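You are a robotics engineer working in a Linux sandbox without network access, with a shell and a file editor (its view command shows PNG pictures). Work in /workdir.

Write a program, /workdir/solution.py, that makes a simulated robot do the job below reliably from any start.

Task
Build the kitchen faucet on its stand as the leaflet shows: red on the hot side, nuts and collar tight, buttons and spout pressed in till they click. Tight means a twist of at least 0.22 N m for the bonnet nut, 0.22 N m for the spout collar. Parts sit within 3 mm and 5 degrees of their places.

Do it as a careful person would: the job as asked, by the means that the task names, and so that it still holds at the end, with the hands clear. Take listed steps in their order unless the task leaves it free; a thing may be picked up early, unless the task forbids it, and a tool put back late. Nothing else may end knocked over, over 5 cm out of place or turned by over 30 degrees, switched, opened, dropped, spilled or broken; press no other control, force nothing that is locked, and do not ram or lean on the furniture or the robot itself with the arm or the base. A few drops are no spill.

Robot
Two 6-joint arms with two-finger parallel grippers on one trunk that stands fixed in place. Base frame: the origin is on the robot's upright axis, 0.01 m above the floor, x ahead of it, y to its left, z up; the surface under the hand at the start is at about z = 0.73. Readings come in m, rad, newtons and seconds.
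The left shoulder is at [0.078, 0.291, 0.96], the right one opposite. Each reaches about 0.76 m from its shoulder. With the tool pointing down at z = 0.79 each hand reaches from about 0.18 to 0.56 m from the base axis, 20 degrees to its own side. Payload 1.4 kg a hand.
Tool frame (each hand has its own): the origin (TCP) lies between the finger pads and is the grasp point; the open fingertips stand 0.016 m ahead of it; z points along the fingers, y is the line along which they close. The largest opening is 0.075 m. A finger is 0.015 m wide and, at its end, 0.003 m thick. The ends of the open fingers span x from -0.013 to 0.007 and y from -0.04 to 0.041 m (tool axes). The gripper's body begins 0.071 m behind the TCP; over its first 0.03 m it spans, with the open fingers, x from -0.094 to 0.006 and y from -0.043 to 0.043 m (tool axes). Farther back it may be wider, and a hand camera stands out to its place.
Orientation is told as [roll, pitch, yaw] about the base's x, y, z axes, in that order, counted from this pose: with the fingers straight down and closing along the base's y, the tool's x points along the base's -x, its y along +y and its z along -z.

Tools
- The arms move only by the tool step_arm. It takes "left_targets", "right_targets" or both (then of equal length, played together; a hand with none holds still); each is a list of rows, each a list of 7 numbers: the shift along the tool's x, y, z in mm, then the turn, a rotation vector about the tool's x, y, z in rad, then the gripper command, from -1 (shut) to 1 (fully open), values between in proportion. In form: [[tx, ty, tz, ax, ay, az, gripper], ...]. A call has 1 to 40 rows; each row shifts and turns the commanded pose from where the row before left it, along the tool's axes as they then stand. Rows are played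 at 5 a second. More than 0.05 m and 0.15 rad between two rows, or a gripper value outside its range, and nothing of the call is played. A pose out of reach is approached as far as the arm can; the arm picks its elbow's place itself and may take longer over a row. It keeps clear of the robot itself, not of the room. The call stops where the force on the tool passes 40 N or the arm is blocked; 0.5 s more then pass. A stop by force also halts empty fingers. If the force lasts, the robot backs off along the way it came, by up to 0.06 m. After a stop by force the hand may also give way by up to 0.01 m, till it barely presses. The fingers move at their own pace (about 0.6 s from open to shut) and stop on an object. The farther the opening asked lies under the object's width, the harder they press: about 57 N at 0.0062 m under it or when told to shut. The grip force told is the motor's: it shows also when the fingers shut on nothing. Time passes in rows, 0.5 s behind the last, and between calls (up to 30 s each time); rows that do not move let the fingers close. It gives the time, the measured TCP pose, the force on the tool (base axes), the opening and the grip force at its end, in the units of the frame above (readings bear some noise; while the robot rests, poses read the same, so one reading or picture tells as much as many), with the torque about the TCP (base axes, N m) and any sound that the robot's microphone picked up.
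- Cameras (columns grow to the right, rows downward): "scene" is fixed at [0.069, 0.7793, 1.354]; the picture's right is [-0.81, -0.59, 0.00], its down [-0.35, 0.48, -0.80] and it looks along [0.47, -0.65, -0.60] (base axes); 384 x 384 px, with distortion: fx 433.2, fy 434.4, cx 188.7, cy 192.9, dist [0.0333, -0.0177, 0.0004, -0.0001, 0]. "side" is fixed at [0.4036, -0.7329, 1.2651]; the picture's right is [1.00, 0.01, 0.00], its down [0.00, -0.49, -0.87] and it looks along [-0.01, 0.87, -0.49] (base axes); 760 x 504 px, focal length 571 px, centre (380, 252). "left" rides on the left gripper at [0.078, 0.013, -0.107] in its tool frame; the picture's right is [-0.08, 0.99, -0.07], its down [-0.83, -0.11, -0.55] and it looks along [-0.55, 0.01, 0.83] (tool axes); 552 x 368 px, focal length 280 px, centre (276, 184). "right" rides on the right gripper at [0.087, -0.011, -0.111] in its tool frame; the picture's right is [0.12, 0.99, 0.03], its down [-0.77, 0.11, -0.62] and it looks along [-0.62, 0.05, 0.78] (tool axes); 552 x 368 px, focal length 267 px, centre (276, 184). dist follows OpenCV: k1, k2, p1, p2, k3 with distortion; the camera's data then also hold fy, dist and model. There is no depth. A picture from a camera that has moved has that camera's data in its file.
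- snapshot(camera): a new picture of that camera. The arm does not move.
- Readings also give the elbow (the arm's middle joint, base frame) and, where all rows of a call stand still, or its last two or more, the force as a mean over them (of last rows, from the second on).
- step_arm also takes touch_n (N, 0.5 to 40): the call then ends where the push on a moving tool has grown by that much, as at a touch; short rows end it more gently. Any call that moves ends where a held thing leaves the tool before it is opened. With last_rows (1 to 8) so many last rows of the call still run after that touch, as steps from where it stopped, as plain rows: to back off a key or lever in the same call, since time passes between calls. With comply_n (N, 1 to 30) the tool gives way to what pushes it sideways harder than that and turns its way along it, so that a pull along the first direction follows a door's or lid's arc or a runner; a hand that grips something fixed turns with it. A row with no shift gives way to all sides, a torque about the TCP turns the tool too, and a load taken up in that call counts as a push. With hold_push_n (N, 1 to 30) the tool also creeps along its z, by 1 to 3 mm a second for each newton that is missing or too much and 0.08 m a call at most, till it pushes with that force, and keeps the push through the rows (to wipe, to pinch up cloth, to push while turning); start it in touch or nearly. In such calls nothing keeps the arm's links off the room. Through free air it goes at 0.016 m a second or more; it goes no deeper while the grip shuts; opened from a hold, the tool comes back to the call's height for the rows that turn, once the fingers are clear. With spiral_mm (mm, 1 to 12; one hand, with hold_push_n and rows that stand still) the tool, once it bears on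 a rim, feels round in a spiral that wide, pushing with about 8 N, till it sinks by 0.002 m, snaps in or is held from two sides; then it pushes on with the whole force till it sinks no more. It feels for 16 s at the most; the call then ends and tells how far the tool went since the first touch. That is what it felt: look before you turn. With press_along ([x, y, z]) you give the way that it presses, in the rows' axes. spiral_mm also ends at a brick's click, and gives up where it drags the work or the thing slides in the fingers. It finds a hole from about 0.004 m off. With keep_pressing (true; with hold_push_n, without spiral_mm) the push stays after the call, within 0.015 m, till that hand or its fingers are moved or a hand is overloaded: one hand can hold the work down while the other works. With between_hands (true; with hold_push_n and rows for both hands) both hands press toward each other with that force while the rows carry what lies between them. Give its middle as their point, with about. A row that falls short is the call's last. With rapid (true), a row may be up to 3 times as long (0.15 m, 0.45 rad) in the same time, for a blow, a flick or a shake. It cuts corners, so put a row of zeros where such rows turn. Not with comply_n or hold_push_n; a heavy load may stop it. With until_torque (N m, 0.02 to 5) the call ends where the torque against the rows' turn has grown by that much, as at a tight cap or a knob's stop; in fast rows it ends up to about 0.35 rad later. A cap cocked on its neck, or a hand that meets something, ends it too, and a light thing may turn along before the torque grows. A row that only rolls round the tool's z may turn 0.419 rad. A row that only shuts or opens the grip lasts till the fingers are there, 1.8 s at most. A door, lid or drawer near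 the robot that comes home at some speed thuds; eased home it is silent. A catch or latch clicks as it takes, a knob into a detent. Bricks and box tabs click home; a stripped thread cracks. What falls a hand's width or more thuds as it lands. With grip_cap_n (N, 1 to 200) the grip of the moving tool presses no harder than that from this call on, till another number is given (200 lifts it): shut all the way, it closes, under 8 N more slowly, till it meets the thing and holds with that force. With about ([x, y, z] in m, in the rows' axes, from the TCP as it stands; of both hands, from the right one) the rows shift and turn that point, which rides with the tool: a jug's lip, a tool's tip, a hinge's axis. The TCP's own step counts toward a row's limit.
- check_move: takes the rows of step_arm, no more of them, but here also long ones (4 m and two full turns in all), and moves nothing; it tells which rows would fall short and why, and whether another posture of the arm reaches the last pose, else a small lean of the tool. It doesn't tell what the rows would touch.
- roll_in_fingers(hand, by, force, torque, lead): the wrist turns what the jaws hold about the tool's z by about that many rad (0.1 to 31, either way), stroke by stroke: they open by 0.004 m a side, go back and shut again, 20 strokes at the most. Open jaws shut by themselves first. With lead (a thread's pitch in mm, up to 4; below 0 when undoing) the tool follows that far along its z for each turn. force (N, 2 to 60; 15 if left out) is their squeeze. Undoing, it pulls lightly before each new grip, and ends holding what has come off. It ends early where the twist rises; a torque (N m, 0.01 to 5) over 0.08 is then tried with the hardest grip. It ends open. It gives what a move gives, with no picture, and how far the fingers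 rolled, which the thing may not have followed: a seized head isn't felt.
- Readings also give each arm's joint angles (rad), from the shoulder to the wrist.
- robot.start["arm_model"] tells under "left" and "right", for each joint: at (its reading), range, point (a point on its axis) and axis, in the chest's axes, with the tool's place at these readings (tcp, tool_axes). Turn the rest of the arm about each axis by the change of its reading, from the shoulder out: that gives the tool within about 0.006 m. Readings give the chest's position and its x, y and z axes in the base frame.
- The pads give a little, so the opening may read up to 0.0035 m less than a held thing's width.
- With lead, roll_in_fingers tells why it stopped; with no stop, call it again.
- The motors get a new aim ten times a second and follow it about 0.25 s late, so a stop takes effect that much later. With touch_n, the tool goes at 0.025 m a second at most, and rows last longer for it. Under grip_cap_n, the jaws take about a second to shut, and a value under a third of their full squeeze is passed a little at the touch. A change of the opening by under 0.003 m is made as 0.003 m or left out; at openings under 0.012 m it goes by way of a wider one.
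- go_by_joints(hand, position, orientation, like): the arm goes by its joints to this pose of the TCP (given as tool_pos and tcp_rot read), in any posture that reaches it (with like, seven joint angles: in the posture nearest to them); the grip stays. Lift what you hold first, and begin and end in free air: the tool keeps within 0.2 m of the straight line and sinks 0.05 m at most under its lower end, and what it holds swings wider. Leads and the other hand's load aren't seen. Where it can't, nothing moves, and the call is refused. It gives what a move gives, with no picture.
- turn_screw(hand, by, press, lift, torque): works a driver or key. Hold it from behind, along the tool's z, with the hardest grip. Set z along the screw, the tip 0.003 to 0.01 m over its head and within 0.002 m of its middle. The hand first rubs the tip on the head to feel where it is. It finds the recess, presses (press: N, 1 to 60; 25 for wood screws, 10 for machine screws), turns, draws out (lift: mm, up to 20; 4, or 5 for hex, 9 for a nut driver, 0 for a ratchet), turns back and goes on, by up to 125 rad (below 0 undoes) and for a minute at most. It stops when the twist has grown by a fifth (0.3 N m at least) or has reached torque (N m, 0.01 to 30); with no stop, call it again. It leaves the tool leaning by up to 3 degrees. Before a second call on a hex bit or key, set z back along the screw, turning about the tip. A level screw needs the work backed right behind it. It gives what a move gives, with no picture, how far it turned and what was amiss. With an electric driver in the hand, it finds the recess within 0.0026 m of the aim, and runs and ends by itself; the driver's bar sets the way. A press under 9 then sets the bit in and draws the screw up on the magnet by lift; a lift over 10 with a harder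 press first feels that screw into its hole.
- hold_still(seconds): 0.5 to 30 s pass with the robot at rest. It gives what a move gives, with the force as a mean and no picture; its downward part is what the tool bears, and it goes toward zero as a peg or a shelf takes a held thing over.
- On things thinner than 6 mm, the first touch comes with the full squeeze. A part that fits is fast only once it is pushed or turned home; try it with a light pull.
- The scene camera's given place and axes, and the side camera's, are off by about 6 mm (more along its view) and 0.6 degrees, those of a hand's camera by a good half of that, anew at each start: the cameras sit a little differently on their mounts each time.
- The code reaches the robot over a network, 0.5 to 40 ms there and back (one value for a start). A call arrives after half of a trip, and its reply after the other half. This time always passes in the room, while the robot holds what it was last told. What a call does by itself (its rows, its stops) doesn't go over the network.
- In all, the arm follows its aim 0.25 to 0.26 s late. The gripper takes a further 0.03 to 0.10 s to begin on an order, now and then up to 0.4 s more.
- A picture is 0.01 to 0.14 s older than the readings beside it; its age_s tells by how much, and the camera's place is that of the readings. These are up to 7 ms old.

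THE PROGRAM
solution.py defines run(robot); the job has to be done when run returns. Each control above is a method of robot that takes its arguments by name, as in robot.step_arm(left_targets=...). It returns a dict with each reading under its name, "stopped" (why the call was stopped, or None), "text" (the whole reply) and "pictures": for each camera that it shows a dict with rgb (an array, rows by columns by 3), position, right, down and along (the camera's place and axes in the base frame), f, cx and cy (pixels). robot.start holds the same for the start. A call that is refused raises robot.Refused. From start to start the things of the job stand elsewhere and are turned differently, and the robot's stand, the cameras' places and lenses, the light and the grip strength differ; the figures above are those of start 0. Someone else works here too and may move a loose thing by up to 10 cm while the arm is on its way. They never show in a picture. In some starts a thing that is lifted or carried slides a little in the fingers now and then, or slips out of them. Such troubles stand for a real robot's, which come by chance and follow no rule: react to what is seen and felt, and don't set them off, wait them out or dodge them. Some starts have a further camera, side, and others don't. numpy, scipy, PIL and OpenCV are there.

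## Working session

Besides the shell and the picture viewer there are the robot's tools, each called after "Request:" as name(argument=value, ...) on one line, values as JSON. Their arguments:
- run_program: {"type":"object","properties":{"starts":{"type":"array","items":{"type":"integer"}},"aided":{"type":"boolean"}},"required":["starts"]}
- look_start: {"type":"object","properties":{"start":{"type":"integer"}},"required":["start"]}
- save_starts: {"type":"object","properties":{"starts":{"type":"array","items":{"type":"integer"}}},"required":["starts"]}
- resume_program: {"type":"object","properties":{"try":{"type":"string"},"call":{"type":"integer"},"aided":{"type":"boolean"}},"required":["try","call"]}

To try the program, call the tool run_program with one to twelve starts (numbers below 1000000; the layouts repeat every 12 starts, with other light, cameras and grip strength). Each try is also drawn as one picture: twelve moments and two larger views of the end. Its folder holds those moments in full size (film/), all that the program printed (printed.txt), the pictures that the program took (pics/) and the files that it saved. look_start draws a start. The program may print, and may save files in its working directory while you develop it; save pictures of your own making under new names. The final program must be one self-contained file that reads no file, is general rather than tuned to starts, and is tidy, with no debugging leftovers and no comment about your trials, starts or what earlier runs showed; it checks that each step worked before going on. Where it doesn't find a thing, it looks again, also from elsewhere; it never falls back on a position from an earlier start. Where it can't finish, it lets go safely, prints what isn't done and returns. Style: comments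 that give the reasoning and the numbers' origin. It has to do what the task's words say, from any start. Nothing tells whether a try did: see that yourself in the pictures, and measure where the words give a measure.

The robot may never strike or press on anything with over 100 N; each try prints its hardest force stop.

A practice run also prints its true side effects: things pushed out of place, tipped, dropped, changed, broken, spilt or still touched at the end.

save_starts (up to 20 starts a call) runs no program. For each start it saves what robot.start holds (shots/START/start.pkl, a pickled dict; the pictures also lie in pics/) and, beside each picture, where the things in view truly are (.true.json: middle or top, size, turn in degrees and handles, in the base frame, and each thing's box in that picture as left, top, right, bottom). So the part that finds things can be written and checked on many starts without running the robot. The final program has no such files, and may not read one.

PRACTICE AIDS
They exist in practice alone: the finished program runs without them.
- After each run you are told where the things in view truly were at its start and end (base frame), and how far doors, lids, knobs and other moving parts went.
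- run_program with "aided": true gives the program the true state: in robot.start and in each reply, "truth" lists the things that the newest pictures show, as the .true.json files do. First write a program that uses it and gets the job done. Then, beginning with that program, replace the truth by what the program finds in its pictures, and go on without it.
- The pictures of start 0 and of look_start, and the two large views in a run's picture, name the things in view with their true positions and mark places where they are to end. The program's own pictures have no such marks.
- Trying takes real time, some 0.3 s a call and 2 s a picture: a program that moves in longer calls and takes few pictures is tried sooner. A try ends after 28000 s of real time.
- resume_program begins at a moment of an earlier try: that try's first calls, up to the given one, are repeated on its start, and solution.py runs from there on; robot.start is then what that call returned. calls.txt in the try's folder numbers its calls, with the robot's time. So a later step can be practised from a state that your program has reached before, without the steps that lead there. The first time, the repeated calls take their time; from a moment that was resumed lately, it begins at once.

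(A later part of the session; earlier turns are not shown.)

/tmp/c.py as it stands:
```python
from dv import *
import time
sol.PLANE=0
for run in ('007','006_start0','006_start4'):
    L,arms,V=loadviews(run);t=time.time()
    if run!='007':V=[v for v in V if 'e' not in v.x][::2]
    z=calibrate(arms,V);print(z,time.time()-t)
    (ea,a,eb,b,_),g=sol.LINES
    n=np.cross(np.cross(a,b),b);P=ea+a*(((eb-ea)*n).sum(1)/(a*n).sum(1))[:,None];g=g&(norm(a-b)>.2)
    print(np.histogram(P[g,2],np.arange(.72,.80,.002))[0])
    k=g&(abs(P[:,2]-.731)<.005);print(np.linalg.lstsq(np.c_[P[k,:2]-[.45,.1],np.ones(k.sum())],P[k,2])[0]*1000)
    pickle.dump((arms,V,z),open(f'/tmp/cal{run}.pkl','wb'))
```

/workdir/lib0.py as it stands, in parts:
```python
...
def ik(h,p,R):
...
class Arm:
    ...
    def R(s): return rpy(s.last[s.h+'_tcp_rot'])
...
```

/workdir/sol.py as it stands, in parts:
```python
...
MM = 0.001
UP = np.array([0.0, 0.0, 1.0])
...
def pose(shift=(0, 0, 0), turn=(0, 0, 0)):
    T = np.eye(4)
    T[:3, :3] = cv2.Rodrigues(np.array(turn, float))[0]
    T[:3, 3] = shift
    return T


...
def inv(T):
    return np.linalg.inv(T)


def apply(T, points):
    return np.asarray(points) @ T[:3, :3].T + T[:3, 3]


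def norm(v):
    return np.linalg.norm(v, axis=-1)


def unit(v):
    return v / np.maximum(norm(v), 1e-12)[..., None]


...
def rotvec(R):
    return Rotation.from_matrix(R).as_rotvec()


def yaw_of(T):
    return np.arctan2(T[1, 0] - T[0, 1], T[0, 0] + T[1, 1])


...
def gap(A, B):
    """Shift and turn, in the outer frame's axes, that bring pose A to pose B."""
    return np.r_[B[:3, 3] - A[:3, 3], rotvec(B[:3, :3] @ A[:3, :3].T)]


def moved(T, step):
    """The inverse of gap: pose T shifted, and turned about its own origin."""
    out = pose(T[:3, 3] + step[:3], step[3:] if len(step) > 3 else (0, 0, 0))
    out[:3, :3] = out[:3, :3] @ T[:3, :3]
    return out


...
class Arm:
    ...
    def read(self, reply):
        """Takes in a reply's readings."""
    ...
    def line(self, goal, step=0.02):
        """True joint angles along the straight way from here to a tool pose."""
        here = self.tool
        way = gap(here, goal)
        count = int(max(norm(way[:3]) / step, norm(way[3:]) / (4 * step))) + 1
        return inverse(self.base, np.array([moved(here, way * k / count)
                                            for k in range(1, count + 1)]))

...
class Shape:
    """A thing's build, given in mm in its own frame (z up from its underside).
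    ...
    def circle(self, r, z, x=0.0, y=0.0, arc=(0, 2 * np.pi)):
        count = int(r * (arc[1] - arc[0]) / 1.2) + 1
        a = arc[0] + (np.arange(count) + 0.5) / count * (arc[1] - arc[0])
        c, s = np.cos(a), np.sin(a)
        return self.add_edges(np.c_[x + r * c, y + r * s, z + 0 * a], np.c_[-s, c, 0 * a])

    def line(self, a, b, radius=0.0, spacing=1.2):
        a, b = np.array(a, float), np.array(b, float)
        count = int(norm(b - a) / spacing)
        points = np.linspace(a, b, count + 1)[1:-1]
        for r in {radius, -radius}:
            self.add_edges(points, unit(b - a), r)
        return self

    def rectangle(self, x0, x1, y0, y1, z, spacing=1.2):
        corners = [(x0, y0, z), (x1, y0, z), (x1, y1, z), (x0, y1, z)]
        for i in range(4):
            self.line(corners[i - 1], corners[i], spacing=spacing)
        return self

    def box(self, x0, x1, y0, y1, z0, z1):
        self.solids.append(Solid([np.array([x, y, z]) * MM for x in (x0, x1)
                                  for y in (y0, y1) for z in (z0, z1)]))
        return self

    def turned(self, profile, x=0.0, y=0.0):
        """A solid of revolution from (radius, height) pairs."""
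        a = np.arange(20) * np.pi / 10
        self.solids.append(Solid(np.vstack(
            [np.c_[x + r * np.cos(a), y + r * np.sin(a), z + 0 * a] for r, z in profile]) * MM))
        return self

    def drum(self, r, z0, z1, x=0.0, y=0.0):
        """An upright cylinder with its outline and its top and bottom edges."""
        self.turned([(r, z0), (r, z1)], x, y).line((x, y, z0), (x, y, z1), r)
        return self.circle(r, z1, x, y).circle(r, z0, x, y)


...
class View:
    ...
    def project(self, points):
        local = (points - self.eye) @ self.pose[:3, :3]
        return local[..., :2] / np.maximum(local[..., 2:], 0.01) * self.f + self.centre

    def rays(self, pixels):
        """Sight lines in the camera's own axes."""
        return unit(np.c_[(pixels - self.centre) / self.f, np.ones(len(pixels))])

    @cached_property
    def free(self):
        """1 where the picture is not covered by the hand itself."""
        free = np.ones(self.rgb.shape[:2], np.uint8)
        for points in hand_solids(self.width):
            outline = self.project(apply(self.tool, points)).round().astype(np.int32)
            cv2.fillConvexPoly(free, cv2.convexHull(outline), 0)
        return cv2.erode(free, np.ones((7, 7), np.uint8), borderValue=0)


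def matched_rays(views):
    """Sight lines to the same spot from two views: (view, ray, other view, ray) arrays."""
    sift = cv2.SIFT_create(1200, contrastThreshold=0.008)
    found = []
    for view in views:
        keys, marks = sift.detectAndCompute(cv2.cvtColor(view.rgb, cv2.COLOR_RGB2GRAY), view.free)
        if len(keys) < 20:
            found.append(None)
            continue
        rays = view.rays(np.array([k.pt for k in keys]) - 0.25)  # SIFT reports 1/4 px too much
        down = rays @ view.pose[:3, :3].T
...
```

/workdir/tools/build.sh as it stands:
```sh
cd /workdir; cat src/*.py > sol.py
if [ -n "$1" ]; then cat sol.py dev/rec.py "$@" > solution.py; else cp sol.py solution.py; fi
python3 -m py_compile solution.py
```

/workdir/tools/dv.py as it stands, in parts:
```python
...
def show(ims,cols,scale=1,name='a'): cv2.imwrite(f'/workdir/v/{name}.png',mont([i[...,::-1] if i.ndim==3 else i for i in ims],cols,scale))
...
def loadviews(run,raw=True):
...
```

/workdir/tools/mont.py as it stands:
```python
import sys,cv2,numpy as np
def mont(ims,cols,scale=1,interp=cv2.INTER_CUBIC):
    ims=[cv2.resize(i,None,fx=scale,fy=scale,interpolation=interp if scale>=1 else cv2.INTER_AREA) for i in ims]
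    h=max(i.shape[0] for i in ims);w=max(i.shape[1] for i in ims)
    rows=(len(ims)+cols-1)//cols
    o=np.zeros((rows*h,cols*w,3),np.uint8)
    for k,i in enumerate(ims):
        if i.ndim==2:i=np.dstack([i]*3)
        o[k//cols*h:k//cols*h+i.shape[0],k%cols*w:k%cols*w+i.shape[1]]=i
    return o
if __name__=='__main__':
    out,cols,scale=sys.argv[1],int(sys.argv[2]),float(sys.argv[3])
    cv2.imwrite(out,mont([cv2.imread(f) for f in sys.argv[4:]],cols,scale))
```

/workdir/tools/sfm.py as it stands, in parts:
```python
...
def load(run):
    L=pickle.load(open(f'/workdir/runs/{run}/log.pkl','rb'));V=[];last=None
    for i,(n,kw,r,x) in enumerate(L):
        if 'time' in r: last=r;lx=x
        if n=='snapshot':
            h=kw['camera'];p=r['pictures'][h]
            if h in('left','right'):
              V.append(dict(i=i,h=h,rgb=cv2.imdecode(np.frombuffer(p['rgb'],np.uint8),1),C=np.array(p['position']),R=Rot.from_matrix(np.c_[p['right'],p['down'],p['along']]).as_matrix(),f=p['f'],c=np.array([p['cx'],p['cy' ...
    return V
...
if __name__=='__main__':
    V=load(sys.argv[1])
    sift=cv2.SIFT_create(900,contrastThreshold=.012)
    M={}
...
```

```bash
cd /workdir; cat > src/35_parts.py <<'E'
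def make_shapes():
    """The kit at its largest size, measured in hand-camera pictures from all sides."""
    stand = Shape().box(-56, 56, -152, 152, 18, 34).rectangle(-56, 56, -152, 152, 34, 3)
    plate = Shape().box(-29, 29, -130.6, 130.6, 0, 12)
    for y in (-PITCH, 0, PITCH):
        stand.drum(14, 34, 64, y=y).circle(10.5 if y else 9, 64, y=y)
        plate.circle(15, 12, y=y)
    for s in (-1, 1):
        plate.line((29 * s, -120, 12), (29 * s, 120, 12), spacing=3)
        plate.line((-19, 130.6 * s, 12), (19, 130.6 * s, 12))
    cartridge = Shape().drum(10, 0, 26).drum(7, 26, 40).drum(2.7, 55, 61)
    cartridge.box(-4.2, 4.2, -4.2, 4.2, 40, 55).box(-14.3, 14.3, -2.5, 2.5, 21, 26)
    nut = Shape().drum(19, 0, 18).circle(7.7, 18)
    collar = Shape().drum(21, 0, 20).turned([(21, 20), (17, 26)]).circle(17, 26).circle(9.5, 26)
    bell = Shape().drum(24.5, 0, 28).turned([(24, 28), (20, 33)]).circle(20, 33).circle(7.7, 33)
    lever = Shape().drum(19, 0, 10).turned([(19, 10), (16.5, 16)]).circle(16.5, 16)
    lever.rectangle(-4.5, 4.5, -4.5, 4.5, 16).box(15, 70, -6.5, 6.5, 3, 13).rectangle(15, 70, -6.5, 6.5, 13)
    button = Shape().drum(11, 0, 10)
    return dict(stand=stand, plate=plate, cartridge=cartridge, nut=nut, collar=collar, bell=bell,
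                lever=lever, button=button)


PITCH = 102
SHAPES = make_shapes()

E
cat > src/50_fit.py <<'E'
# ---------------------------------------------------------------------------------------------
# Fitting a shape's edges to pictures
# ---------------------------------------------------------------------------------------------

class Thing:
    """A shape at a pose and size."""

    def __init__(self, kind, at, size, colour=None):
        self.kind, self.pose, self.size, self.colour = kind, at, size, colour
        self.shape = SHAPES[kind]

    def __str__(self):
        return f"{self.colour} {self.kind}" if self.colour else self.kind

    @property
    def place(self):
        return self.pose[:3, 3]

    def at(self, T):
        return Thing(self.kind, T, self.size, self.colour)

    def local(self, points):
        return (points - self.place) @ self.pose[:3, :3] / self.size

    def point(self, x, y, z):
        return apply(self.pose, np.array([x, y, z]) * MM * self.size)

    def distance(self, points, far=0.03):
        """Clearance of each point from the thing, up to far."""
        points, least = self.local(points), np.full(points.shape[:-1], far / self.size)
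        for solid in self.shape.solids:
            near = norm(points - solid.middle) < solid.radius + least
            least[near] = np.minimum(least[near], solid.distance(points[near]))
        return least * self.size

    def hides(self, points, eye, swell):
        points, eye = self.local(points), self.local(eye)
        hidden, lines = np.zeros(len(points), bool), unit(points - eye)
        for solid in self.shape.solids:
            to = solid.middle - eye
            near = ~hidden & (to @ to - (lines @ to) ** 2 < (solid.radius + 2 * abs(swell)) ** 2)
            if near.any():
                hidden[near] = solid.hides(points[near], eye, swell)
        return hidden


class Sighting:
    """Those edges of a thing that a view can see, past the hand and the other things."""

    def __init__(self, thing, view, others=(), own_hand=True):
        self.thing, self.view = thing, view
        edges, eye = thing.shape.edges, thing.local(view.eye)
        self.index = np.arange(len(edges))[::max(1, int(norm(eye) / 0.17))]
        edges = edges[self.index]
        along, radius = edges[:, 3:6], edges[:, 6:]
        toward = eye - edges[:, :3]
        toward -= along * (toward * along).sum(axis=1, keepdims=True)
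        share = np.minimum(np.abs(radius) / (norm(toward)[:, None] + 1e-9), 1)
        toward = unit(toward)
        points = edges[:, :3] + np.abs(radius) * share * toward \
            + radius * np.sqrt(1 - share ** 2) * np.cross(along, toward)
        world = apply(thing.pose, points * thing.size)
        column, row = view.project(world).round().astype(int).T
        rows, columns = view.free.shape
        seen = (share[:, 0] < 0.6) & (view.free[row.clip(0, rows - 1),
                                                column.clip(0, columns - 1)] > 0)
        for other in (thing, *[o for o in others if o is not thing]):
            seen[seen] = ~other.hides(world[seen], view.eye, (-0.3 if other is thing else 0.8) * MM)
        self.points, self.along = points[seen], along[seen]
        self.index = self.index[seen]

    def __len__(self):
        return len(self.points)

    def outline(self):
        """The samples in the room and in the picture, with the edges' normals there."""
        world = apply(self.thing.pose, self.points * self.thing.size)
        pixels = self.view.project(world)
        ahead = self.view.project(world + self.along @ self.thing.pose[:3, :3].T * 1e-4)
        return world, pixels, unit(ahead - pixels) @ [[0, 1], [-1, 0]]

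    def peaks(self, pixels, normals, reach):
        """For each sample, the offset (px) of the likeliest edge across it, and its merit."""
        steps = np.arange(-int(3 * reach) - 2, int(3 * reach) + 3) * 0.6
        slope = self.view.slopes(pixels[:, None] + normals[:, None] * steps[:, None])
        nx, ny = normals.T[..., None, None]
        across = norm(slope[..., :3] * nx + slope[..., 3:] * ny)
        before, here, after = across[:, :-2], across[:, 1:-1], across[:, 2:]
        offset = steps[1:-1] + 0.3 * (before - after) / np.minimum(before - 2 * here + after, -1e-9)
        merit = here / (here + EDGE_CONTRAST) * (here / (norm(slope[:, 1:-1]) + 1e-9)) ** 6
        merit = np.where((here >= before) & (here > after),
                         merit / (1 + (offset / reach) ** 2), 0)
        best = np.arange(len(pixels)), merit.argmax(axis=1)
        return np.where(merit[best] > 0, offset[best], 0), merit[best]

    def merit(self, reach=1.0):
        """Near 0 on bare wood, 0.5 and more where the edges are there."""
        return self.peaks(*self.outline()[1:], reach)[1] if len(self) else np.zeros(0)

    def equations(self, reach):
        """Normal equations for the thing's shift, turn and growth."""
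        if not len(self):
            return np.zeros((7, 7)), np.zeros(7)
        world, pixels, normals = self.outline()
        offset, merit = self.peaks(pixels, normals, reach)
        view, lever = self.view, world - self.thing.place
        depth = (world - view.eye) @ view.pose[:3, 2]
        pull = np.c_[normals * view.f, -(normals * (pixels - view.centre)).sum(axis=1)]
        pull = pull @ view.pose[:3, :3].T / depth[:, None]
        J = np.c_[pull, np.cross(lever, pull), (lever * pull).sum(axis=1)]
        weight = (merit / (0.7 * reach)) ** 2
        return J.T @ (J * weight[:, None]), J.T @ (offset * weight)


EDGE_CONTRAST = 0.02  # slope of log brightness per pixel at which an edge counts half


def fit(thing, views, spread, others=(), reaches=(3, 2, 1.5, 1, 1, 0.8), expected=None):
    """Moves a thing onto its edges. spread: how far shift and turn may well be off."""
    expected = thing.pose if expected is None else expected
    prior = np.diag(np.array(spread, float) ** -2) if np.ndim(spread) == 1 else inv(spread)
    for k, reach in enumerate(reaches):
        if k % 3 == 0:
            sightings = [Sighting(thing, view, others) for view in views]
        H, g = prior.copy(), prior @ gap(thing.pose, expected)
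        for sighting in sightings:
            dH, dg = sighting.equations(reach)
            H, g = H + dH[:6, :6], g + dg[:6]
        thing.pose = moved(thing.pose, np.linalg.solve(H, g))
    return np.concatenate([s.merit() for s in sightings] + [np.zeros(3)]).mean()


E
python3 - <<'E'
s=open('/workdir/src/40_view.py').read()
s=s.replace('''

def matched_rays''','''
    @cached_property
    def gradients(self):
        """Slopes of the log colours, to the right and downward: alike in light and shade."""
        image = cv2.GaussianBlur(np.log(self.rgb.astype(np.float32) + 60), (0, 0), 0.6)
        return [cv2.Scharr(image, -1, dx, 1 - dx, scale=1 / 32) for dx in (1, 0)]

    def slopes(self, pixels):
        pixels = pixels.astype(np.float32)
        return np.concatenate([cv2.remap(g, pixels, None, cv2.INTER_CUBIC)
                               for g in self.gradients], axis=-1)


def matched_rays''',1)
open('/workdir/src/40_view.py','w').write(s)
E
cat >> tools/dv.py <<'E'
def overlay(v,things,half=None,out=300,others=(),centre=None):
    S=[Sighting(t,v,list(others)+list(things)) for t in things]
    P=[s.outline()[1] for s in S]
    c=centre if centre is not None else ((P[0].min(0)+P[0].max(0))/2 if len(P[0]) else v.project(things[0].place))
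    if half is None: half=np.ptp(P[0],axis=0).max()/2+8 if len(P[0]) else 50
    k=out/(2*half);M=np.array([[k,0,out/2-k*c[0]],[0,k,out/2-k*c[1]]])
    im=cv2.warpAffine(v.rgb,M,(out,out),flags=cv2.INTER_CUBIC)
    for p,col in zip(P,[(0,255,0),(0,255,255),(255,0,255)]*20):
        for u in p@M[:,:2].T+M[:,2]: cv2.circle(im,tuple((u*16).round().astype(int)),10,col,-1,cv2.LINE_AA,4)
    return np.ascontiguousarray(im[::-1,::-1])
E
bash tools/build.sh; ./py /tmp/c.py >/dev/null; cat > /tmp/d.py <<'E'
from dv import *
arms,V,_=pickle.load(open('/tmp/cal007.pkl','rb'))
ims=[];out={}
for tag,side,kind,c,yaw in (('hc','left','cartridge',(.318,.411),163),('col','left','collar',(.408,.36),0),('cb','left','button',(.486,.432),0),('nut','left','nut',(.386,.131),0),('lever','left','lever',(.342+.0255*.857,.079-.0255*.515),149),('bell','right','bell',(.397,-.263),0)):
    W=[v for v in V if v.x.get('tag')==tag and v.arm.side==side]
    t=Thing(kind,pose([*c,.73],[0,0,np.radians(yaw)]),1.)
    m=fit(t,W,[.005]*3+[.001,.001,.1],reaches=(6,6,4,3,2,2,1,1,1))
    for v in W:
        u=t.at(t.pose);fit(u,[v],[.0005]*3+[1e-4]*3,reaches=(1.5,1,1));v.pose=moved(v.pose,t.place-u.place)
    print(kind,m,(t.place-[*c,.73])*1000);out[kind]=(t,W)
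    r,z,a=np.meshgrid(np.arange(0,30,.2),np.arange(66,-4,-.2),np.arange(60)/60*2*np.pi)
    acc=0
    for v in W:
        P=apply(t.pose,np.stack([r*np.cos(a),r*np.sin(a),z],-1)*MM);p=v.project(P);n=unit(v.project(P+1e-4*np.stack([-np.sin(a),np.cos(a),0*a],-1)@t.pose[:3,:3].T)-p)@[[0,1],[-1,0]]
        s=v.slopes(p.reshape(len(p),-1,2)).reshape(*r.shape,6);g=norm(s[...,:3]*n[...,:1]+s[...,3:]*n[...,1:]);acc=acc+(g/(g+.08)*(g/norm(s))**6).mean(-1)
    acc/=len(W);pk=np.argwhere((acc==ndimage.maximum_filter(acc,7))&(acc>.17));print([(round(float(r[i,j,0]),1),round(float(z[i,j,0]),1),round(float(acc[i,j]),2)) for i,j in pk])
    im=cv2.applyColorMap((acc/acc.max()*255).astype(np.uint8),cv2.COLORMAP_TURBO)[...,::-1].copy();im[30::50,::3]=255;im[::3,::50]=255
    ims.append(im)
pickle.dump(out,open('/tmp/parts.pkl','wb'))
show(ims,6,1.7)
E
./py /tmp/d.py
```

```text
cartridge 0.43781711390798556 [ 2.63  4.42 -1.89]
[(2.0, 62.4, 0.3), (1.8, 59.8, 0.31), (2.8, 58.4, 0.32), (4.4, 52.2, 0.25), (4.6, 50.2, 0.27), (0.4, 49.0, 0.18), (2.2, 47.6, 0.2), (0.0, 45.6, 0.19), (4.4, 45.2, 0.24), (5.2, 43.8, 0.25), (5.6, 42.0, 0.23), (7.2, 40.2, 0.3), (5.2, 38.8, 0.24), (7.0, 37.4, 0.34), (2.2, 35.4, 0.17), (0.4, 33.4, 0.18), (8.4, 33.2, 0.27), (7.6, 26.6, 0.22), (9.6, 24.8, 0.3), (7.6, 23.6, 0.25), (9.6, 22.4, 0.33), (14.6, 22.2, 0.17), (6.8, 22.0, 0.26), (5.8, 21.0, 0.26), (5.6, 19.2, 0.27), (7.2, 16.0, 0.18), (13.8, 16.0, 0.18), (14.4, 14.6, 0.18), (11.8, 14.4, 0.19), (6.2, 12.0, 0.19), (13.8, 11.4, 0.17), (4.0, 10.6, 0.18), (2.0, 5.2, 0.18), (14.2, 0.2, 0.21), (9.8, -0.6, 0.35), (13.4, -1.6, 0.21), (13.2, -3.0, 0.21)]
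collar 0.41624310449156166 [ 2.57  4.09 -4.47]
[(4.8, 45.8, 0.17), (5.2, 44.8, 0.17), (13.2, 40.2, 0.17), (0.0, 38.4, 0.19), (6.6, 38.4, 0.18), (10.6, 37.8, 0.17), (2.4, 36.2, 0.18), (7.0, 34.8, 0.18), (4.2, 34.4, 0.18), (0.0, 34.2, 0.19), (1.4, 32.8, 0.18), (17.8, 26.8, 0.52), (9.4, 24.8, 0.61), (3.6, 22.2, 0.19), (4.2, 21.2, 0.18), (20.6, 19.0, 0.31), (1.4, 18.2, 0.17), (7.4, 12.8, 0.22), (23.2, 12.6, 0.23), (21.0, 12.4, 0.25), (12.2, 11.0, 0.25), (23.4, 10.6, 0.23), (9.8, 9.4, 0.25), (5.4, 9.0, 0.19), (23.8, 8.8, 0.23), (13.2, 7.8, 0.24), (25.2, 5.2, 0.19), (13.6, 5.0, 0.22), (19.4, 4.0, 0.22), (12.2, 1.2, 0.19), (21.6, 0.6, 0.29), (18.6, 0.4, 0.2), (24.4, -0.8, 0.18), (18.6, -3.6, 0.23)]
button 0.7396039211339928 [ 3.66  5.16 -6.65]
[(0.0, 41.8, 0.17), (10.8, 9.8, 0.65), (12.0, 6.4, 0.55), (12.0, 4.0, 0.54), (14.4, -0.8, 0.22)]
nut 0.6488471610913423 [ 5.23  4.19 -3.86]
[(0.0, 42.0, 0.18), (6.4, 36.2, 0.18), (8.0, 35.6, 0.19), (3.0, 34.0, 0.17), (3.8, 32.8, 0.17), (0.0, 31.2, 0.17), (2.8, 25.2, 0.2), (3.8, 22.0, 0.22), (7.8, 18.0, 0.82), (19.4, 18.0, 0.68), (19.4, 0.4, 0.38)]
lever 0.32317227954186895 [ 4.24  3.17 -0.82]
[(0.0, 37.8, 0.18), (1.8, 20.0, 0.23), (4.8, 15.0, 0.48), (16.4, 15.0, 0.43), (18.0, 13.0, 0.39), (0.8, 10.4, 0.18), (15.8, 2.8, 0.21), (19.6, 1.0, 0.19), (2.2, -0.6, 0.17), (14.8, -3.8, 0.18)]
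bell 0.3817396183584293 [ 6.04  1.33 -1.03]
[(3.2, 46.8, 0.17), (3.6, 45.6, 0.17), (6.2, 41.2, 0.22), (4.8, 40.6, 0.2), (0.8, 38.6, 0.2), (3.4, 37.2, 0.18), (20.4, 33.8, 0.47), (8.2, 33.4, 0.71), (23.8, 29.4, 0.41), (3.8, 28.8, 0.22), (4.6, 26.2, 0.22), (6.6, 23.6, 0.24), (20.0, 17.6, 0.18), (10.8, 16.0, 0.18), (20.0, 15.2, 0.18), (11.0, 14.6, 0.18), (28.6, 12.6, 0.19), (13.8, 9.0, 0.18), (27.2, 8.4, 0.2), (27.6, 6.8, 0.2), (17.8, 5.6, 0.18), (28.6, 4.2, 0.19), (26.2, 3.4, 0.2), (21.8, 1.0, 0.18), (25.4, -0.2, 0.24), (22.2, -3.8, 0.19)]
```

View /workdir/v/a.png

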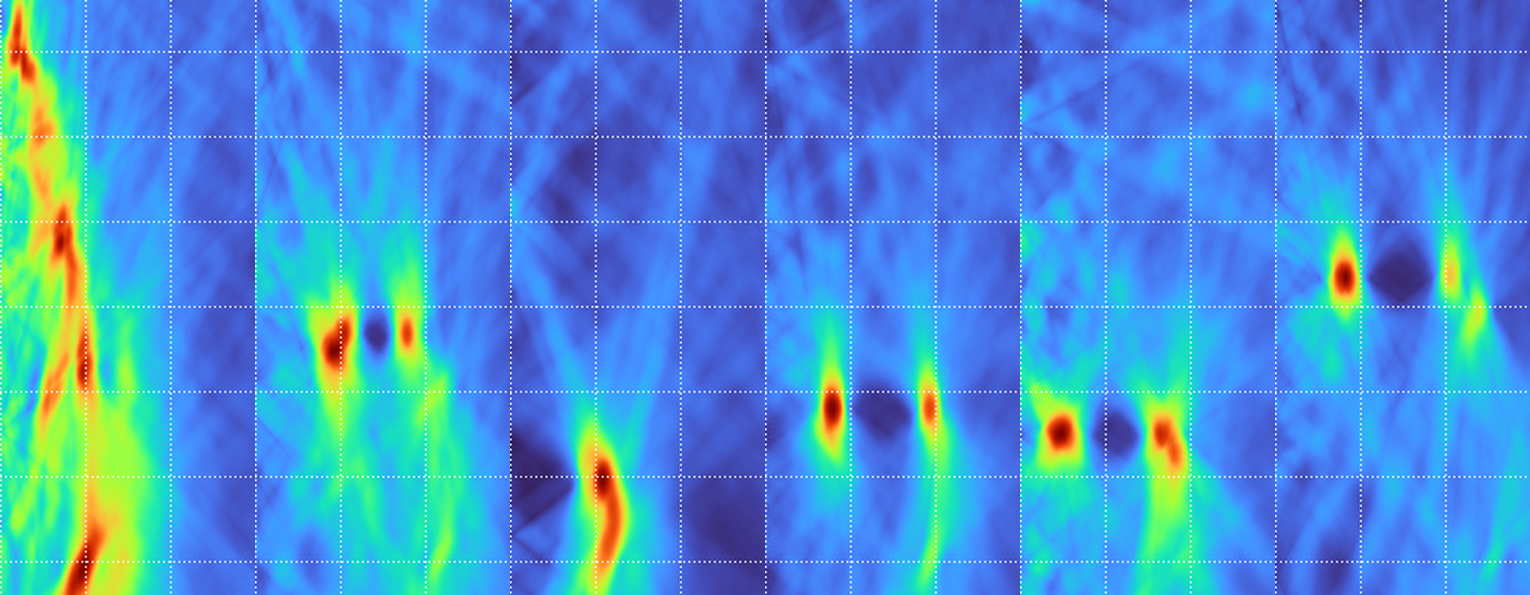

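```bash
cd /workdir; python3 - <<'E'
s=open('tools/sfm.py').read()
s=s.replace("tc=ik(h,lx['cp'],lx['cR'])","tc=ik(h,lx['cp'],lx['cR']) if 'cp' in lx else x['aim']").replace("V=load(sys.argv[1])","V=sum([load(a) for a in sys.argv[1:]],[])").replace("SIFT_create(900,contrastThreshold=.012)","SIFT_create(1200,contrastThreshold=.008)")
open('tools/sfm.py','w').write(s)
E
python3 tools/sfm.py 007_start0 006_start0; cat > /tmp/g.py <<'E'
from dv import *
S,X=pickle.load(open('runs/007_start0/sfm.pkl','rb'))
V=loadviews('007')[2]+loadviews('006_start0')[2]
for v,s in zip(V,S): v.pose=pose(s['Ct'],rotvec(s['Rt']));v.n=s['n']
arms,W,_=pickle.load(open('/tmp/cal007.pkl','rb'))
def sim(A,B):
    a,b=A-A.mean(0),B-B.mean(0);R=Rotation.align_vectors(b,a)[0].as_matrix();s=(b*(a@R.T)).sum()/(a*a).sum()
    for v in V: v.pose=pose(s*R@(v.eye-A.mean(0))+B.mean(0),rotvec(R@v.pose[:3,:3]))
    print(s,((s*a@R.T-b)*1000).T if len(a)<20 else '')
k=[i for i in range(len(W)) if V[i].n>60];sim(np.array([V[i].eye for i in k]),np.array([W[i].eye for i in k]))
V=[v for v in V if v.n>40]
T=[('cartridge',(.318,.411),163),('collar',(.408,.36),0),('button',(.486,.432),0),('nut',(.386,.131),0),('nut',(.229,.372),0),('lever',(.342+.0255*.857,.079-.0255*.515),149),('lever',(.37+.0255*.309,-.053-.0255*.951),108),('bell',(.397,-.263),0),('bell',(.548,-.078),0),('plate',(.591,.14),11),('cartridge',(.525,.473),42)]
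for it in range(2):
    th=[]
    for kind,c,yaw in T:
        t=Thing(kind,pose([*c,.7302+.012*(kind=='plate')],[0,0,np.radians(yaw)]),1.);t.true=t.place.copy()
        fit(t,[v for v in V if norm(v.eye-t.place)<.38],[.005]*3+[.001,.001,.1],reaches=(5,4,3,2,2,1,1,1));th.append(t)
    sim(np.array([t.place for t in th]),np.array([t.true for t in th]))
for v in V: v.__dict__.pop('gradients',0)
pickle.dump((V,th),open('/tmp/ref.pkl','wb'))
def ortho(T,z,xr,yr,k,W):
    x,y=np.meshgrid(np.arange(-xr,xr,1/k),np.arange(-yr,yr,1/k),indexing='ij');P=apply(T,np.stack([-x,-y,z+0*x],-1)*MM);a=[];
    for v in W:
        p=v.project(P).astype(np.float32);im=cv2.remap(v.rgb,p,None,1).astype(np.float32);im[cv2.remap(v.free,p,None,0)==0]=np.nan;a.append(im)
    im=np.nan_to_num(np.nanmean(a,0)).astype(np.uint8);im[::10*k,::4]=255;im[::4,::10*k]=255;return im
T=pose([.5,.122,.7302],[0,0,np.radians(16)])
st=Thing('stand',T,1.);print(fit(st,V[50:],[.02,.02,.005,.001,.001,.1],reaches=(15,12,10,8,5,4,3,2,2,1,1,1)),st.place*1000,np.degrees(yaw_of(st.pose)));T=st.pose.copy();T[2,3]=.7302
pickle.dump((V,th+[st]),open('/tmp/ref.pkl','wb'))
show([ortho(T,35,70,180,3,V[50:]),ortho(T,63,70,180,3,V[50:]),ortho(th[9].pose,12,70,180,3,V[50:])],1)
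E
./py /tmp/g.py 2>&1 | grep -v -i "mean"
```

```text
2343 24912 0.434997991893891 [[ 0.0004 -0.0001  0.0005 -0.0005]
 [-0.0001  0.      0.0005 -0.0003]] [  0.  30. 126.]
1.0085967680247077 
0.9964009286257437 [[-0.04 -0.42 -0.01  0.97 -0.73  1.07  1.54 -2.27  0.34 -0.34 -0.11]
 [ 0.13 -1.36 -0.21 -0.25  0.93 -0.12 -0.24 -0.68  1.26  0.59 -0.07]
 [ 0.29 -0.12 -0.72 -1.75  0.89 -1.78 -2.57  4.52 -0.88 -0.52  2.64]]
1.0009289446137932 [[-0.26 -0.35  0.32  0.52 -0.7   0.66  0.75 -0.43 -0.37 -0.33  0.21]
 [ 0.26 -0.63 -0.26 -0.4   1.04 -0.23 -0.68  0.35  0.59  0.08 -0.12]
 [ 0.6  -1.4  -1.37 -0.52  0.84 -0.39 -0.37  0.43  0.55  0.05  1.59]]
0.15483551821849506 [504.16 123.66 724.07] 11.678415002426197
```

View /workdir/v/a.png

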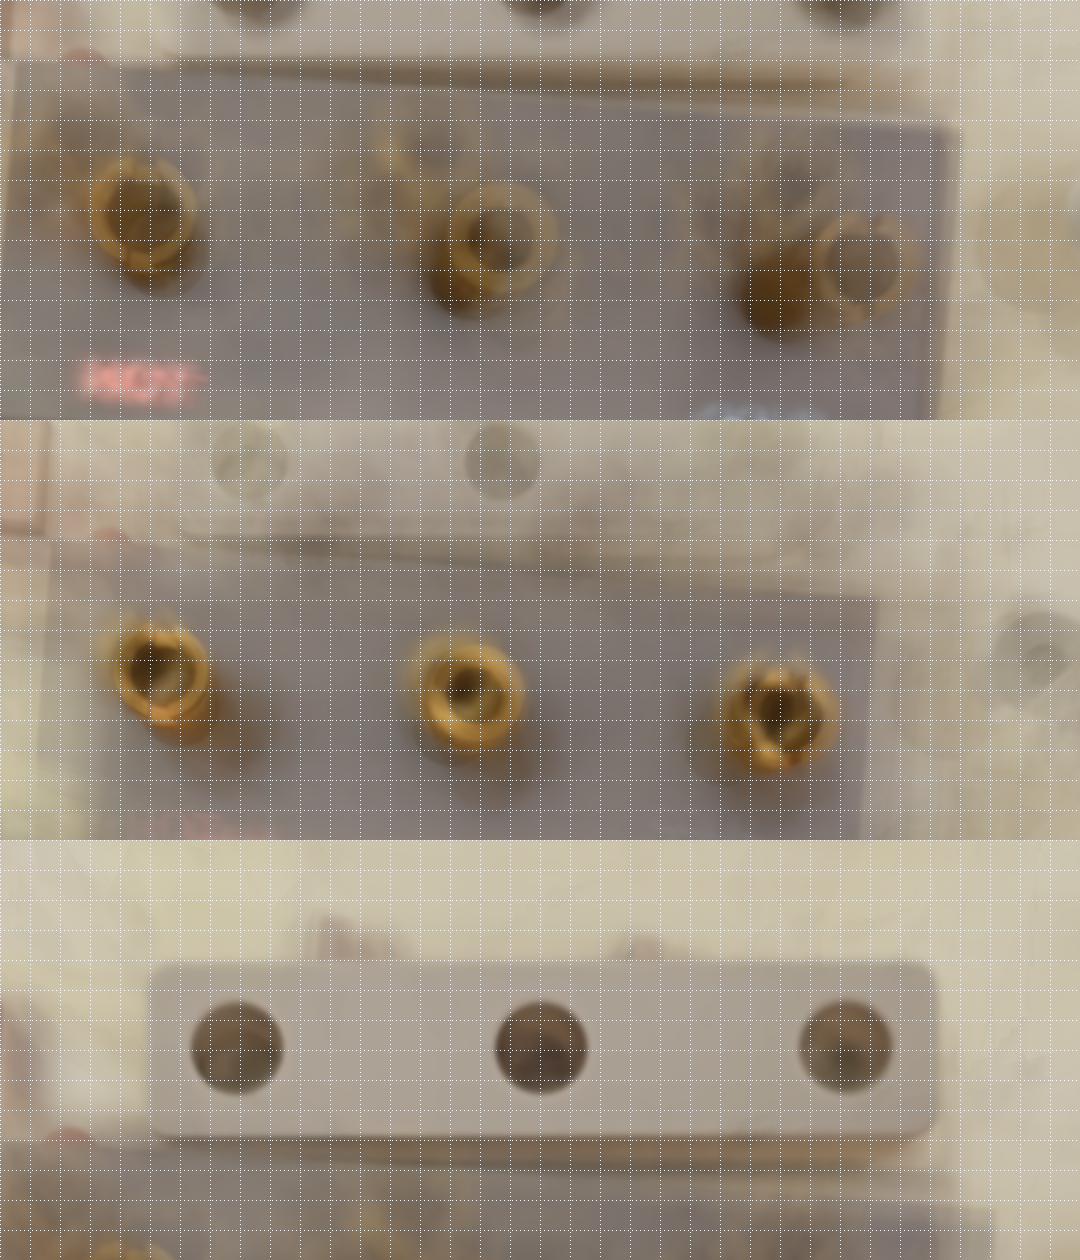

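```bash
cd /workdir; cat >> tools/dv.py <<'E'
import warnings;warnings.filterwarnings('ignore',message='.*slice.*')
def ortho(T,z,xr,yr,k,W):
    x,y=np.meshgrid(np.arange(-xr,xr,1/k),np.arange(-yr,yr,1/k),indexing='ij');P=apply(T,np.stack([-x,-y,z+0*x],-1)*MM);a=[];
    for v in W:
        p=v.project(P).astype(np.float32);im=cv2.remap(v.rgb,p,None,1).astype(np.float32);im[cv2.remap(v.free,p,None,0)==0]=np.nan;a.append(im)
    im=np.nan_to_num(np.nanmean(a,0)).astype(np.uint8);im[::10*k,::4]=255;im[::4,::10*k]=255;return im
def groups(pairs,reach=1.2,minn=15):
    "pairs: list of Sighting; per edge group the sideways(out)/up correction in mm"
    sh=pairs[0].thing.shape;gid=np.repeat(np.arange(len(sh.groups)),sh.groups);rows=[]
    for s in pairs:
        if not len(s):continue
        t,v=s.thing,s.view;w,p,n=s.outline();e=sh.edges[s.index]
        d=np.where(e[:,6:]!=0,unit(s.points-e[:,:3]),unit(np.cross(e[:,3:6],UP)))@t.pose[:3,:3].T
        rows.append((s,p,n,gid[s.index],np.c_[((v.project(w+d*MM)-p)*n).sum(1),((v.project(w+t.pose[:3,2]*MM)-p)*n).sum(1)]))
    X=np.zeros((len(sh.groups),2));G=np.concatenate([r[3] for r in rows]);J=np.vstack([r[4] for r in rows])
    for it in range(6):
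        o,m=map(np.concatenate,zip(*[s.peaks(p+n*(j*X[g]).sum(1)[:,None],n,reach if it<3 else .9) for s,p,n,g,j in rows]))
        for g in set(G):
            k=G==g;A=J[k]*m[k,None];X[g]+=np.linalg.solve(A.T@A+np.eye(2)*.3,A.T@(o[k]*m[k]))
    for g in sorted(set(G)):
        e=sh.edges[gid==g];c=e[:,:3].mean(0)/MM;k=G==g
        if k.sum()>=minn: print(f"  {t.kind} g{g} c=({c[0]:.1f},{c[1]:.1f},{c[2]:.1f})",f"sil {e[0,6]/MM:.1f}" if e[0,6] else ('line' if abs(e[0,3:6]@e[len(e)//3,3:6])>.999 else f"r={norm(e[:,:3]/MM-c).mean():.1f}"),f"n={k.sum()} m={m[k].mean():.2f} out {X[g,0]:+.1f} up {X[g,1]:+.1f}")
E
cat > /tmp/g.py <<'E'
from dv import *
V,th=pickle.load(open('/tmp/ref.pkl','rb'));V=[v for v in V if 'e' not in v.x]
T=th[-1].pose@pose([-.017,.026,0],[0,0,-.068]);T[2,3]=.7302
W=[v for v in V if norm(v.eye-T[:3,3])<.36]
# sharpness by height
for name,xr,yr,c in (('mid',18,18,(0,0)),('hot',18,18,(0,101.5)),('text',12,25,(-45,101))):
    sc=[]
    for z in np.arange(20,75,1.):
        im=ortho(T@pose([c[0]*MM,c[1]*MM,0]),z,xr,yr,2,W).astype(float);sc.append((np.diff(im,axis=0)**2).clip(0,400).mean())
    sc=np.array(sc);print(name,[(20+i,sc[i].round()) for i in range(1,54) if sc[i]>sc[i-1] and sc[i]>sc[i+1]])
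pickle.dump(T,open('/tmp/T.pkl','wb'))
show([ortho(T,32,90,180,3,W),np.hstack([ortho(T@pose([0,y,0]),60,20,20,9,W) for y in (.1015,0,-.1015)])],1)
E
./py /tmp/g.py
```

```text
mid [(42, np.float64(20.0)), (46, np.float64(20.0)), (71, np.float64(46.0))]
hot [(42, np.float64(22.0)), (70, np.float64(40.0))]
text [(41, np.float64(34.0)), (63, np.float64(19.0)), (67, np.float64(19.0)), (71, np.float64(19.0))]
```

View /workdir/v/a.png

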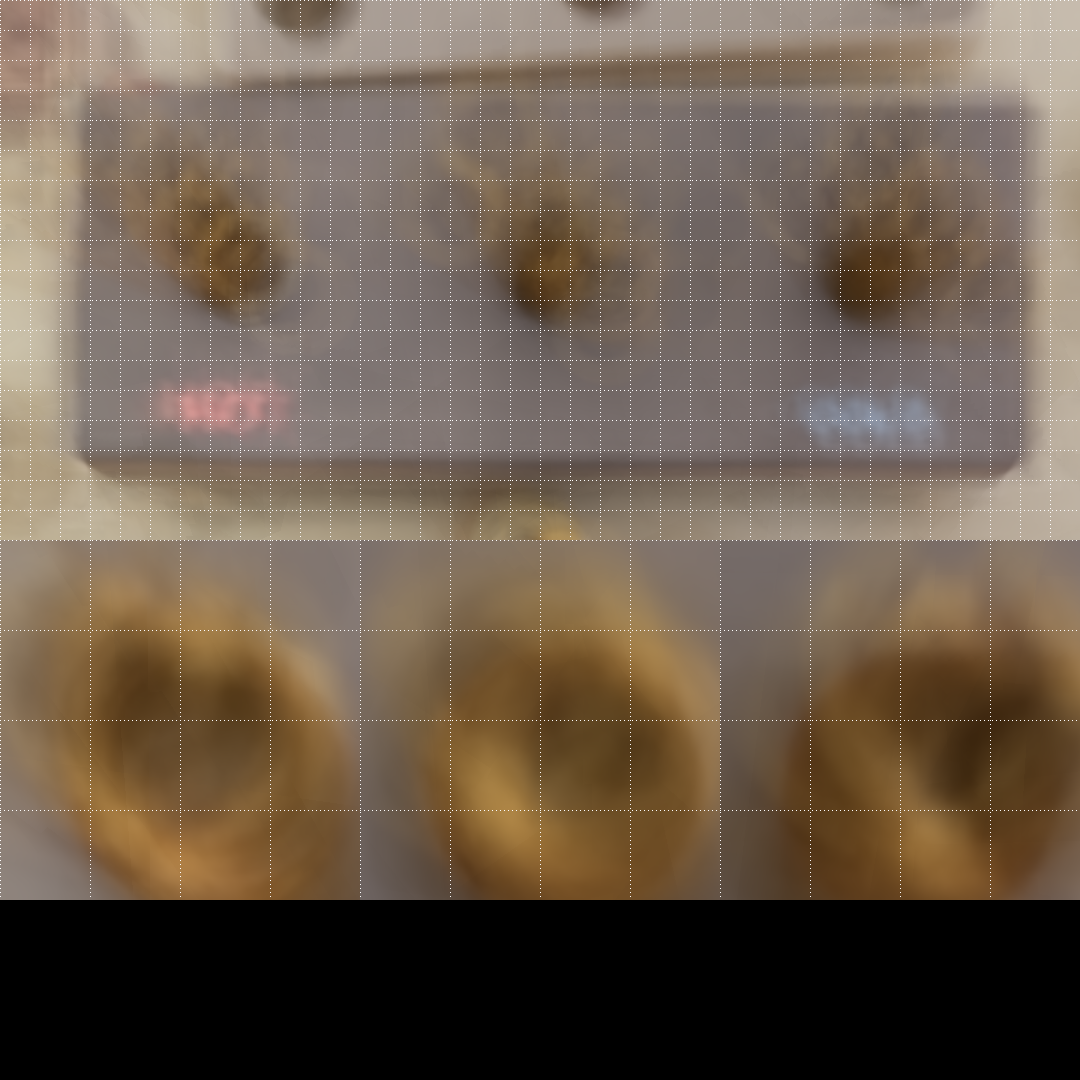

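```bash
cd /workdir; cat > src/35_parts.py <<'E'
PITCH = 101.6  # mm between the valve bodies


def make_shapes():
    """The kit at its largest size, measured in hand-camera pictures from all sides."""
    stand = Shape().box(-60, 50, -152, 152, 0, 41).rectangle(-60, 50, -152, 152, 41, 3)
    plate = Shape().box(-29, 29, -130.6, 130.6, 0, 12)
    for y in (-PITCH, 0, PITCH):
        stand.drum(14.5, 41, 70.5, y=y).circle(10.5 if y else 9, 70.5, y=y)
        plate.circle(15.3, 12, y=y)
    for s in (-1, 1):
        plate.line((29 * s, -120 * s, 12), (29 * s, 120 * s, 12), spacing=3)
        plate.line((19 * s, 130.6 * s, 12), (-19 * s, 130.6 * s, 12))
    cartridge = Shape().drum(10, 0, 24).drum(7.2, 24, 40).drum(2.7, 54, 61)
    cartridge.box(-4.4, 4.4, -4.4, 4.4, 40, 53).box(-14.3, 14.3, -2.5, 2.5, 19, 24)
    cartridge.rectangle(-4.4, 4.4, -4.4, 4.4, 53)
    for s in (-1, 1):
        for z in (19, 24):
            cartridge.line((14.3 * s, -2.5 * s, z), (14.3 * s, 2.5 * s, z), spacing=0.8)
            cartridge.line((10 * s, -2.5 * s, z), (14.3 * s, -2.5 * s, z), spacing=0.8)
            cartridge.line((14.3 * s, 2.5 * s, z), (10 * s, 2.5 * s, z), spacing=0.8)
    nut = Shape().drum(19, 0, 18).circle(7.7, 18)
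    collar = Shape().drum(21, 0, 19).turned([(21, 19), (17.5, 26)]).circle(17.5, 26).circle(10.3, 26)
    bell = Shape().turned([(25.4, 0), (24, 29), (20.4, 33)]).circle(20.4, 33).circle(8.2, 33).circle(24, 29).circle(25.4, 0)
    bell.line((0, 0, 0), (0, 0, 14), 25).line((0, 0, 14), (0, 0, 28), 24.4)
    lever = Shape().drum(19, 0, 9).turned([(19, 9), (16.5, 16)]).circle(16.5, 16)
    lever.rectangle(-4.7, 4.7, -4.7, 4.7, 16).box(15, 70, -6.5, 6.5, 3, 13).rectangle(19, 70, -6.5, 6.5, 13)
    button = Shape().drum(11, 0, 9).circle(10, 11).turned([(11, 9), (10, 11)])
    spout = Shape().drum(14, 25, 29).line((0, 0, 35), (0, 0, 113), 10).turned([(10, 0), (10, 113)]).drum(11, 90, 105, x=-110)
    a = np.linspace(0, np.pi, 13)
    arc = np.c_[55 * np.cos(a) - 55, 0 * a, 113 + 55 * np.sin(a)]
    for p, q in zip(arc, arc[1:]):
        spout.line(p, q, 10)
    block = Shape().box(-25, 25, -25, 25, 0, 25).rectangle(-25, 25, -25, 25, 25).rectangle(-25, 25, -25, 25, 0)
    return dict(stand=stand, plate=plate, cartridge=cartridge, nut=nut, collar=collar, bell=bell,
                lever=lever, button=button, spout=spout, block=block)


SHAPES = make_shapes()

E
bash tools/build.sh; cat > /tmp/g.py <<'E'
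from dv import *
V,th=pickle.load(open('/tmp/ref.pkl','rb'));V=[v for v in V if 'e' not in v.x]
th[-1].pose=pickle.load(open('/tmp/T.pkl','rb'))
a=np.radians(97);sp=pose([.637-.0535*np.cos(a),-.205-.0535*np.sin(a),.7315],[0,0,a+np.pi])
th=[t.at(t.pose) for t in th]+[Thing('spout',sp,1.),Thing('block',sp,1.)]
S={};ims=[];seen=set()
for t in th:
    W=sorted([v for v in V if len(Sighting(t,v))>10],key=lambda v:norm(v.eye-t.place))[:16 if t.kind in('stand','plate') else 6]
    m=fit(t,W,[.003]*3+[.02 if t.kind=='spout' else .001]*2+[.1],th,reaches=(6,5,4,3,2,2,1,1,1) if t.kind in('stand','spout','block') else (3,2,2,1,1,1))
    for v in W:
        u=t.at(t.pose);fit(u,[v],[.0004]*3+[1e-3]*3,[o for o in th if o is not t],reaches=(1.5,1,1));S.setdefault(t.kind,[]).append(Sighting(u,v,[o for o in th if o is not t]))
    if t.kind not in seen and t.kind in sys.argv[2].split(','): ims+=[overlay(s.view,[s.thing],out=330) for s in S[t.kind][:4]]
    seen.add(t.kind)
for k in sys.argv[1].split(','): groups(S[k])
show(ims,4)
E
./py /tmp/g.py stand,plate,nut,collar,bell,lever,button,block cartridge,lever,spout
```

```text
  stand g0 c=(-60.0,0.0,41.0) line n=770 m=0.04 out +0.1 up -0.1
  stand g1 c=(-5.0,-152.0,41.0) line n=340 m=0.71 out +0.7 up -0.6
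  stand g2 c=(50.0,-0.0,41.0) line n=977 m=0.45 out +1.1 up -0.4
  stand g3 c=(-5.0,152.0,41.0) line n=69 m=0.76 out +1.1 up -3.4
  stand g4 c=(0.0,-101.6,55.7) sil -14.5 n=342 m=0.05 out -0.3 up -0.0
  stand g5 c=(0.0,-101.6,55.7) sil 14.5 n=262 m=0.10 out -0.3 up -0.0
  stand g6 c=(-0.0,-101.6,70.5) r=14.5 n=956 m=0.15 out +0.1 up -0.3
  stand g7 c=(-0.0,-101.6,41.0) r=14.5 n=598 m=0.12 out -0.5 up -0.9
  stand g8 c=(-0.0,-101.6,70.5) r=10.5 n=694 m=0.12 out -0.1 up -0.2
  stand g9 c=(0.0,0.0,55.7) sil -14.5 n=276 m=0.19 out -1.0 up -0.0
  stand g10 c=(0.0,0.0,55.7) sil 14.5 n=286 m=0.18 out +0.3 up -0.0
  stand g11 c=(-0.0,-0.0,70.5) r=14.5 n=966 m=0.17 out +0.1 up -1.0
  stand g12 c=(-0.0,-0.0,41.0) r=14.5 n=418 m=0.21 out -0.2 up -0.7
  stand g13 c=(0.0,0.0,70.5) r=9.0 n=611 m=0.21 out +0.2 up -1.2
  stand g14 c=(0.0,101.6,55.7) sil -14.5 n=92 m=0.25 out +0.2 up -0.0
  stand g15 c=(0.0,101.6,55.7) sil 14.5 n=89 m=0.38 out -0.2 up -0.0
  stand g16 c=(-0.0,101.6,70.5) r=14.5 n=309 m=0.18 out -0.1 up -1.3
  stand g17 c=(-0.0,101.6,41.0) r=14.5 n=127 m=0.20 out -0.3 up -0.2
  stand g18 c=(-0.0,101.6,70.5) r=10.5 n=224 m=0.20 out -0.1 up -0.3
  plate g0 c=(0.0,-101.6,12.0) r=15.3 n=1045 m=0.76 out +0.1 up -0.1
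  plate g1 c=(0.0,-0.0,12.0) r=15.3 n=1188 m=0.87 out +0.0 up +0.0
  plate g2 c=(0.0,101.6,12.0) r=15.3 n=541 m=0.80 out +0.1 up +0.1
  plate g3 c=(-29.0,0.0,12.0) line n=958 m=0.82 out +0.0 up -0.1
  plate g4 c=(0.0,-130.6,12.0) line n=331 m=0.82 out +1.3 up -0.6
  plate g5 c=(29.0,-0.0,12.0) line n=930 m=0.65 out +0.0 up -0.2
  plate g6 c=(-0.0,130.6,12.0) line n=120 m=0.70 out +1.3 up -1.0
  nut g0 c=(0.0,0.0,9.0) sil 19.0 n=77 m=0.75 out +0.1 up +0.0
  nut g1 c=(0.0,0.0,9.0) sil -19.0 n=75 m=0.67 out +0.0 up -0.0
  nut g2 c=(-0.0,0.0,18.0) r=19.0 n=717 m=0.76 out +0.3 up -0.0
  nut g3 c=(-0.0,0.0,0.0) r=19.0 n=321 m=0.84 out +0.2 up +0.4
  nut g4 c=(-0.0,-0.0,18.0) r=7.7 n=267 m=0.91 out +0.0 up +0.1
  collar g0 c=(0.0,0.0,9.5) sil -21.0 n=42 m=0.44 out +0.6 up +0.0
  collar g1 c=(0.0,0.0,9.5) sil 21.0 n=56 m=0.45 out +0.7 up +0.0
  collar g2 c=(-0.0,0.0,19.0) r=21.0 n=323 m=0.48 out +0.5 up +0.5
  collar g3 c=(-0.0,0.0,0.0) r=21.0 n=187 m=0.62 out +0.8 up +0.4
  collar g4 c=(-0.0,-0.0,26.0) r=17.5 n=412 m=0.68 out +0.3 up -0.0
  collar g5 c=(-0.0,0.0,26.0) r=10.3 n=254 m=0.55 out -0.1 up +0.3
  bell g0 c=(0.0,0.0,33.0) r=20.4 n=824 m=0.62 out +0.4 up +0.1
  bell g1 c=(-0.0,0.0,33.0) r=8.2 n=323 m=0.82 out -0.1 up +0.2
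  bell g2 c=(-0.0,0.0,29.0) r=24.0 n=870 m=0.53 out +0.2 up +0.1
  bell g3 c=(0.0,0.0,0.0) r=25.4 n=470 m=0.66 out +0.6 up +0.4
  bell g4 c=(0.0,0.0,7.0) sil 25.0 n=60 m=0.32 out +0.8 up -0.0
  bell g5 c=(0.0,0.0,7.0) sil -25.0 n=85 m=0.45 out +0.6 up -0.0
  bell g6 c=(0.0,0.0,21.0) sil 24.4 n=60 m=0.38 out -0.0 up -0.0
  bell g7 c=(0.0,0.0,21.0) sil -24.4 n=85 m=0.48 out -0.1 up +0.0
  lever g0 c=(0.0,0.0,4.5) sil 19.0 n=24 m=0.43 out -0.2 up -0.0
  lever g1 c=(0.0,0.0,4.5) sil -19.0 n=35 m=0.68 out -0.3 up +0.0
  lever g2 c=(-0.0,0.0,9.0) r=19.0 n=527 m=0.44 out +0.0 up +0.2
  lever g3 c=(-0.0,0.0,0.0) r=19.0 n=259 m=0.47 out -0.3 up -0.4
  lever g4 c=(0.0,0.0,16.0) r=16.5 n=687 m=0.73 out +0.4 up -0.4
  lever g5 c=(-4.7,0.0,16.0) line n=42 m=0.78 out -0.2 up -0.2
  lever g6 c=(-0.0,-4.7,16.0) line n=49 m=0.81 out -0.2 up -0.1
  lever g7 c=(4.7,-0.0,16.0) line n=41 m=0.85 out -0.1 up -0.1
  lever g8 c=(0.0,4.7,16.0) line n=39 m=0.73 out -0.1 up +0.5
  lever g9 c=(19.0,0.0,13.0) line n=63 m=0.66 out +0.4 up +0.5
  lever g10 c=(44.5,-6.5,13.0) line n=347 m=0.61 out -0.0 up -0.1
  lever g11 c=(70.0,0.0,13.0) line n=63 m=0.45 out -0.8 up -1.6
  lever g12 c=(44.5,6.5,13.0) line n=298 m=0.46 out -0.7 up -1.2
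  button g0 c=(0.0,0.0,4.5) sil 11.0 n=36 m=0.81 out -0.3 up +0.0
  button g1 c=(0.0,0.0,4.5) sil -11.0 n=30 m=0.77 out -0.3 up -0.0
  button g2 c=(-0.0,0.0,9.0) r=11.0 n=248 m=0.76 out -0.2 up -0.2
  button g3 c=(-0.0,0.0,0.0) r=11.0 n=165 m=0.88 out -0.3 up +0.1
  button g4 c=(0.0,-0.0,11.0) r=10.0 n=288 m=0.72 out +0.8 up -2.2
  block g0 c=(-25.0,-0.0,25.0) line n=106 m=0.70 out -0.0 up +0.6
  block g1 c=(0.0,-25.0,25.0) line n=69 m=0.77 out -0.1 up -0.1
  block g2 c=(25.0,0.0,25.0) line n=44 m=0.09 out +0.1 up +0.5
  block g3 c=(-0.0,25.0,25.0) line n=62 m=0.21 out +2.3 up +1.2
  block g4 c=(-25.0,-0.0,0.0) line n=94 m=0.74 out -0.7 up -3.5
  block g5 c=(0.0,-25.0,0.0) line n=63 m=0.41 out -0.3 up +0.8
```

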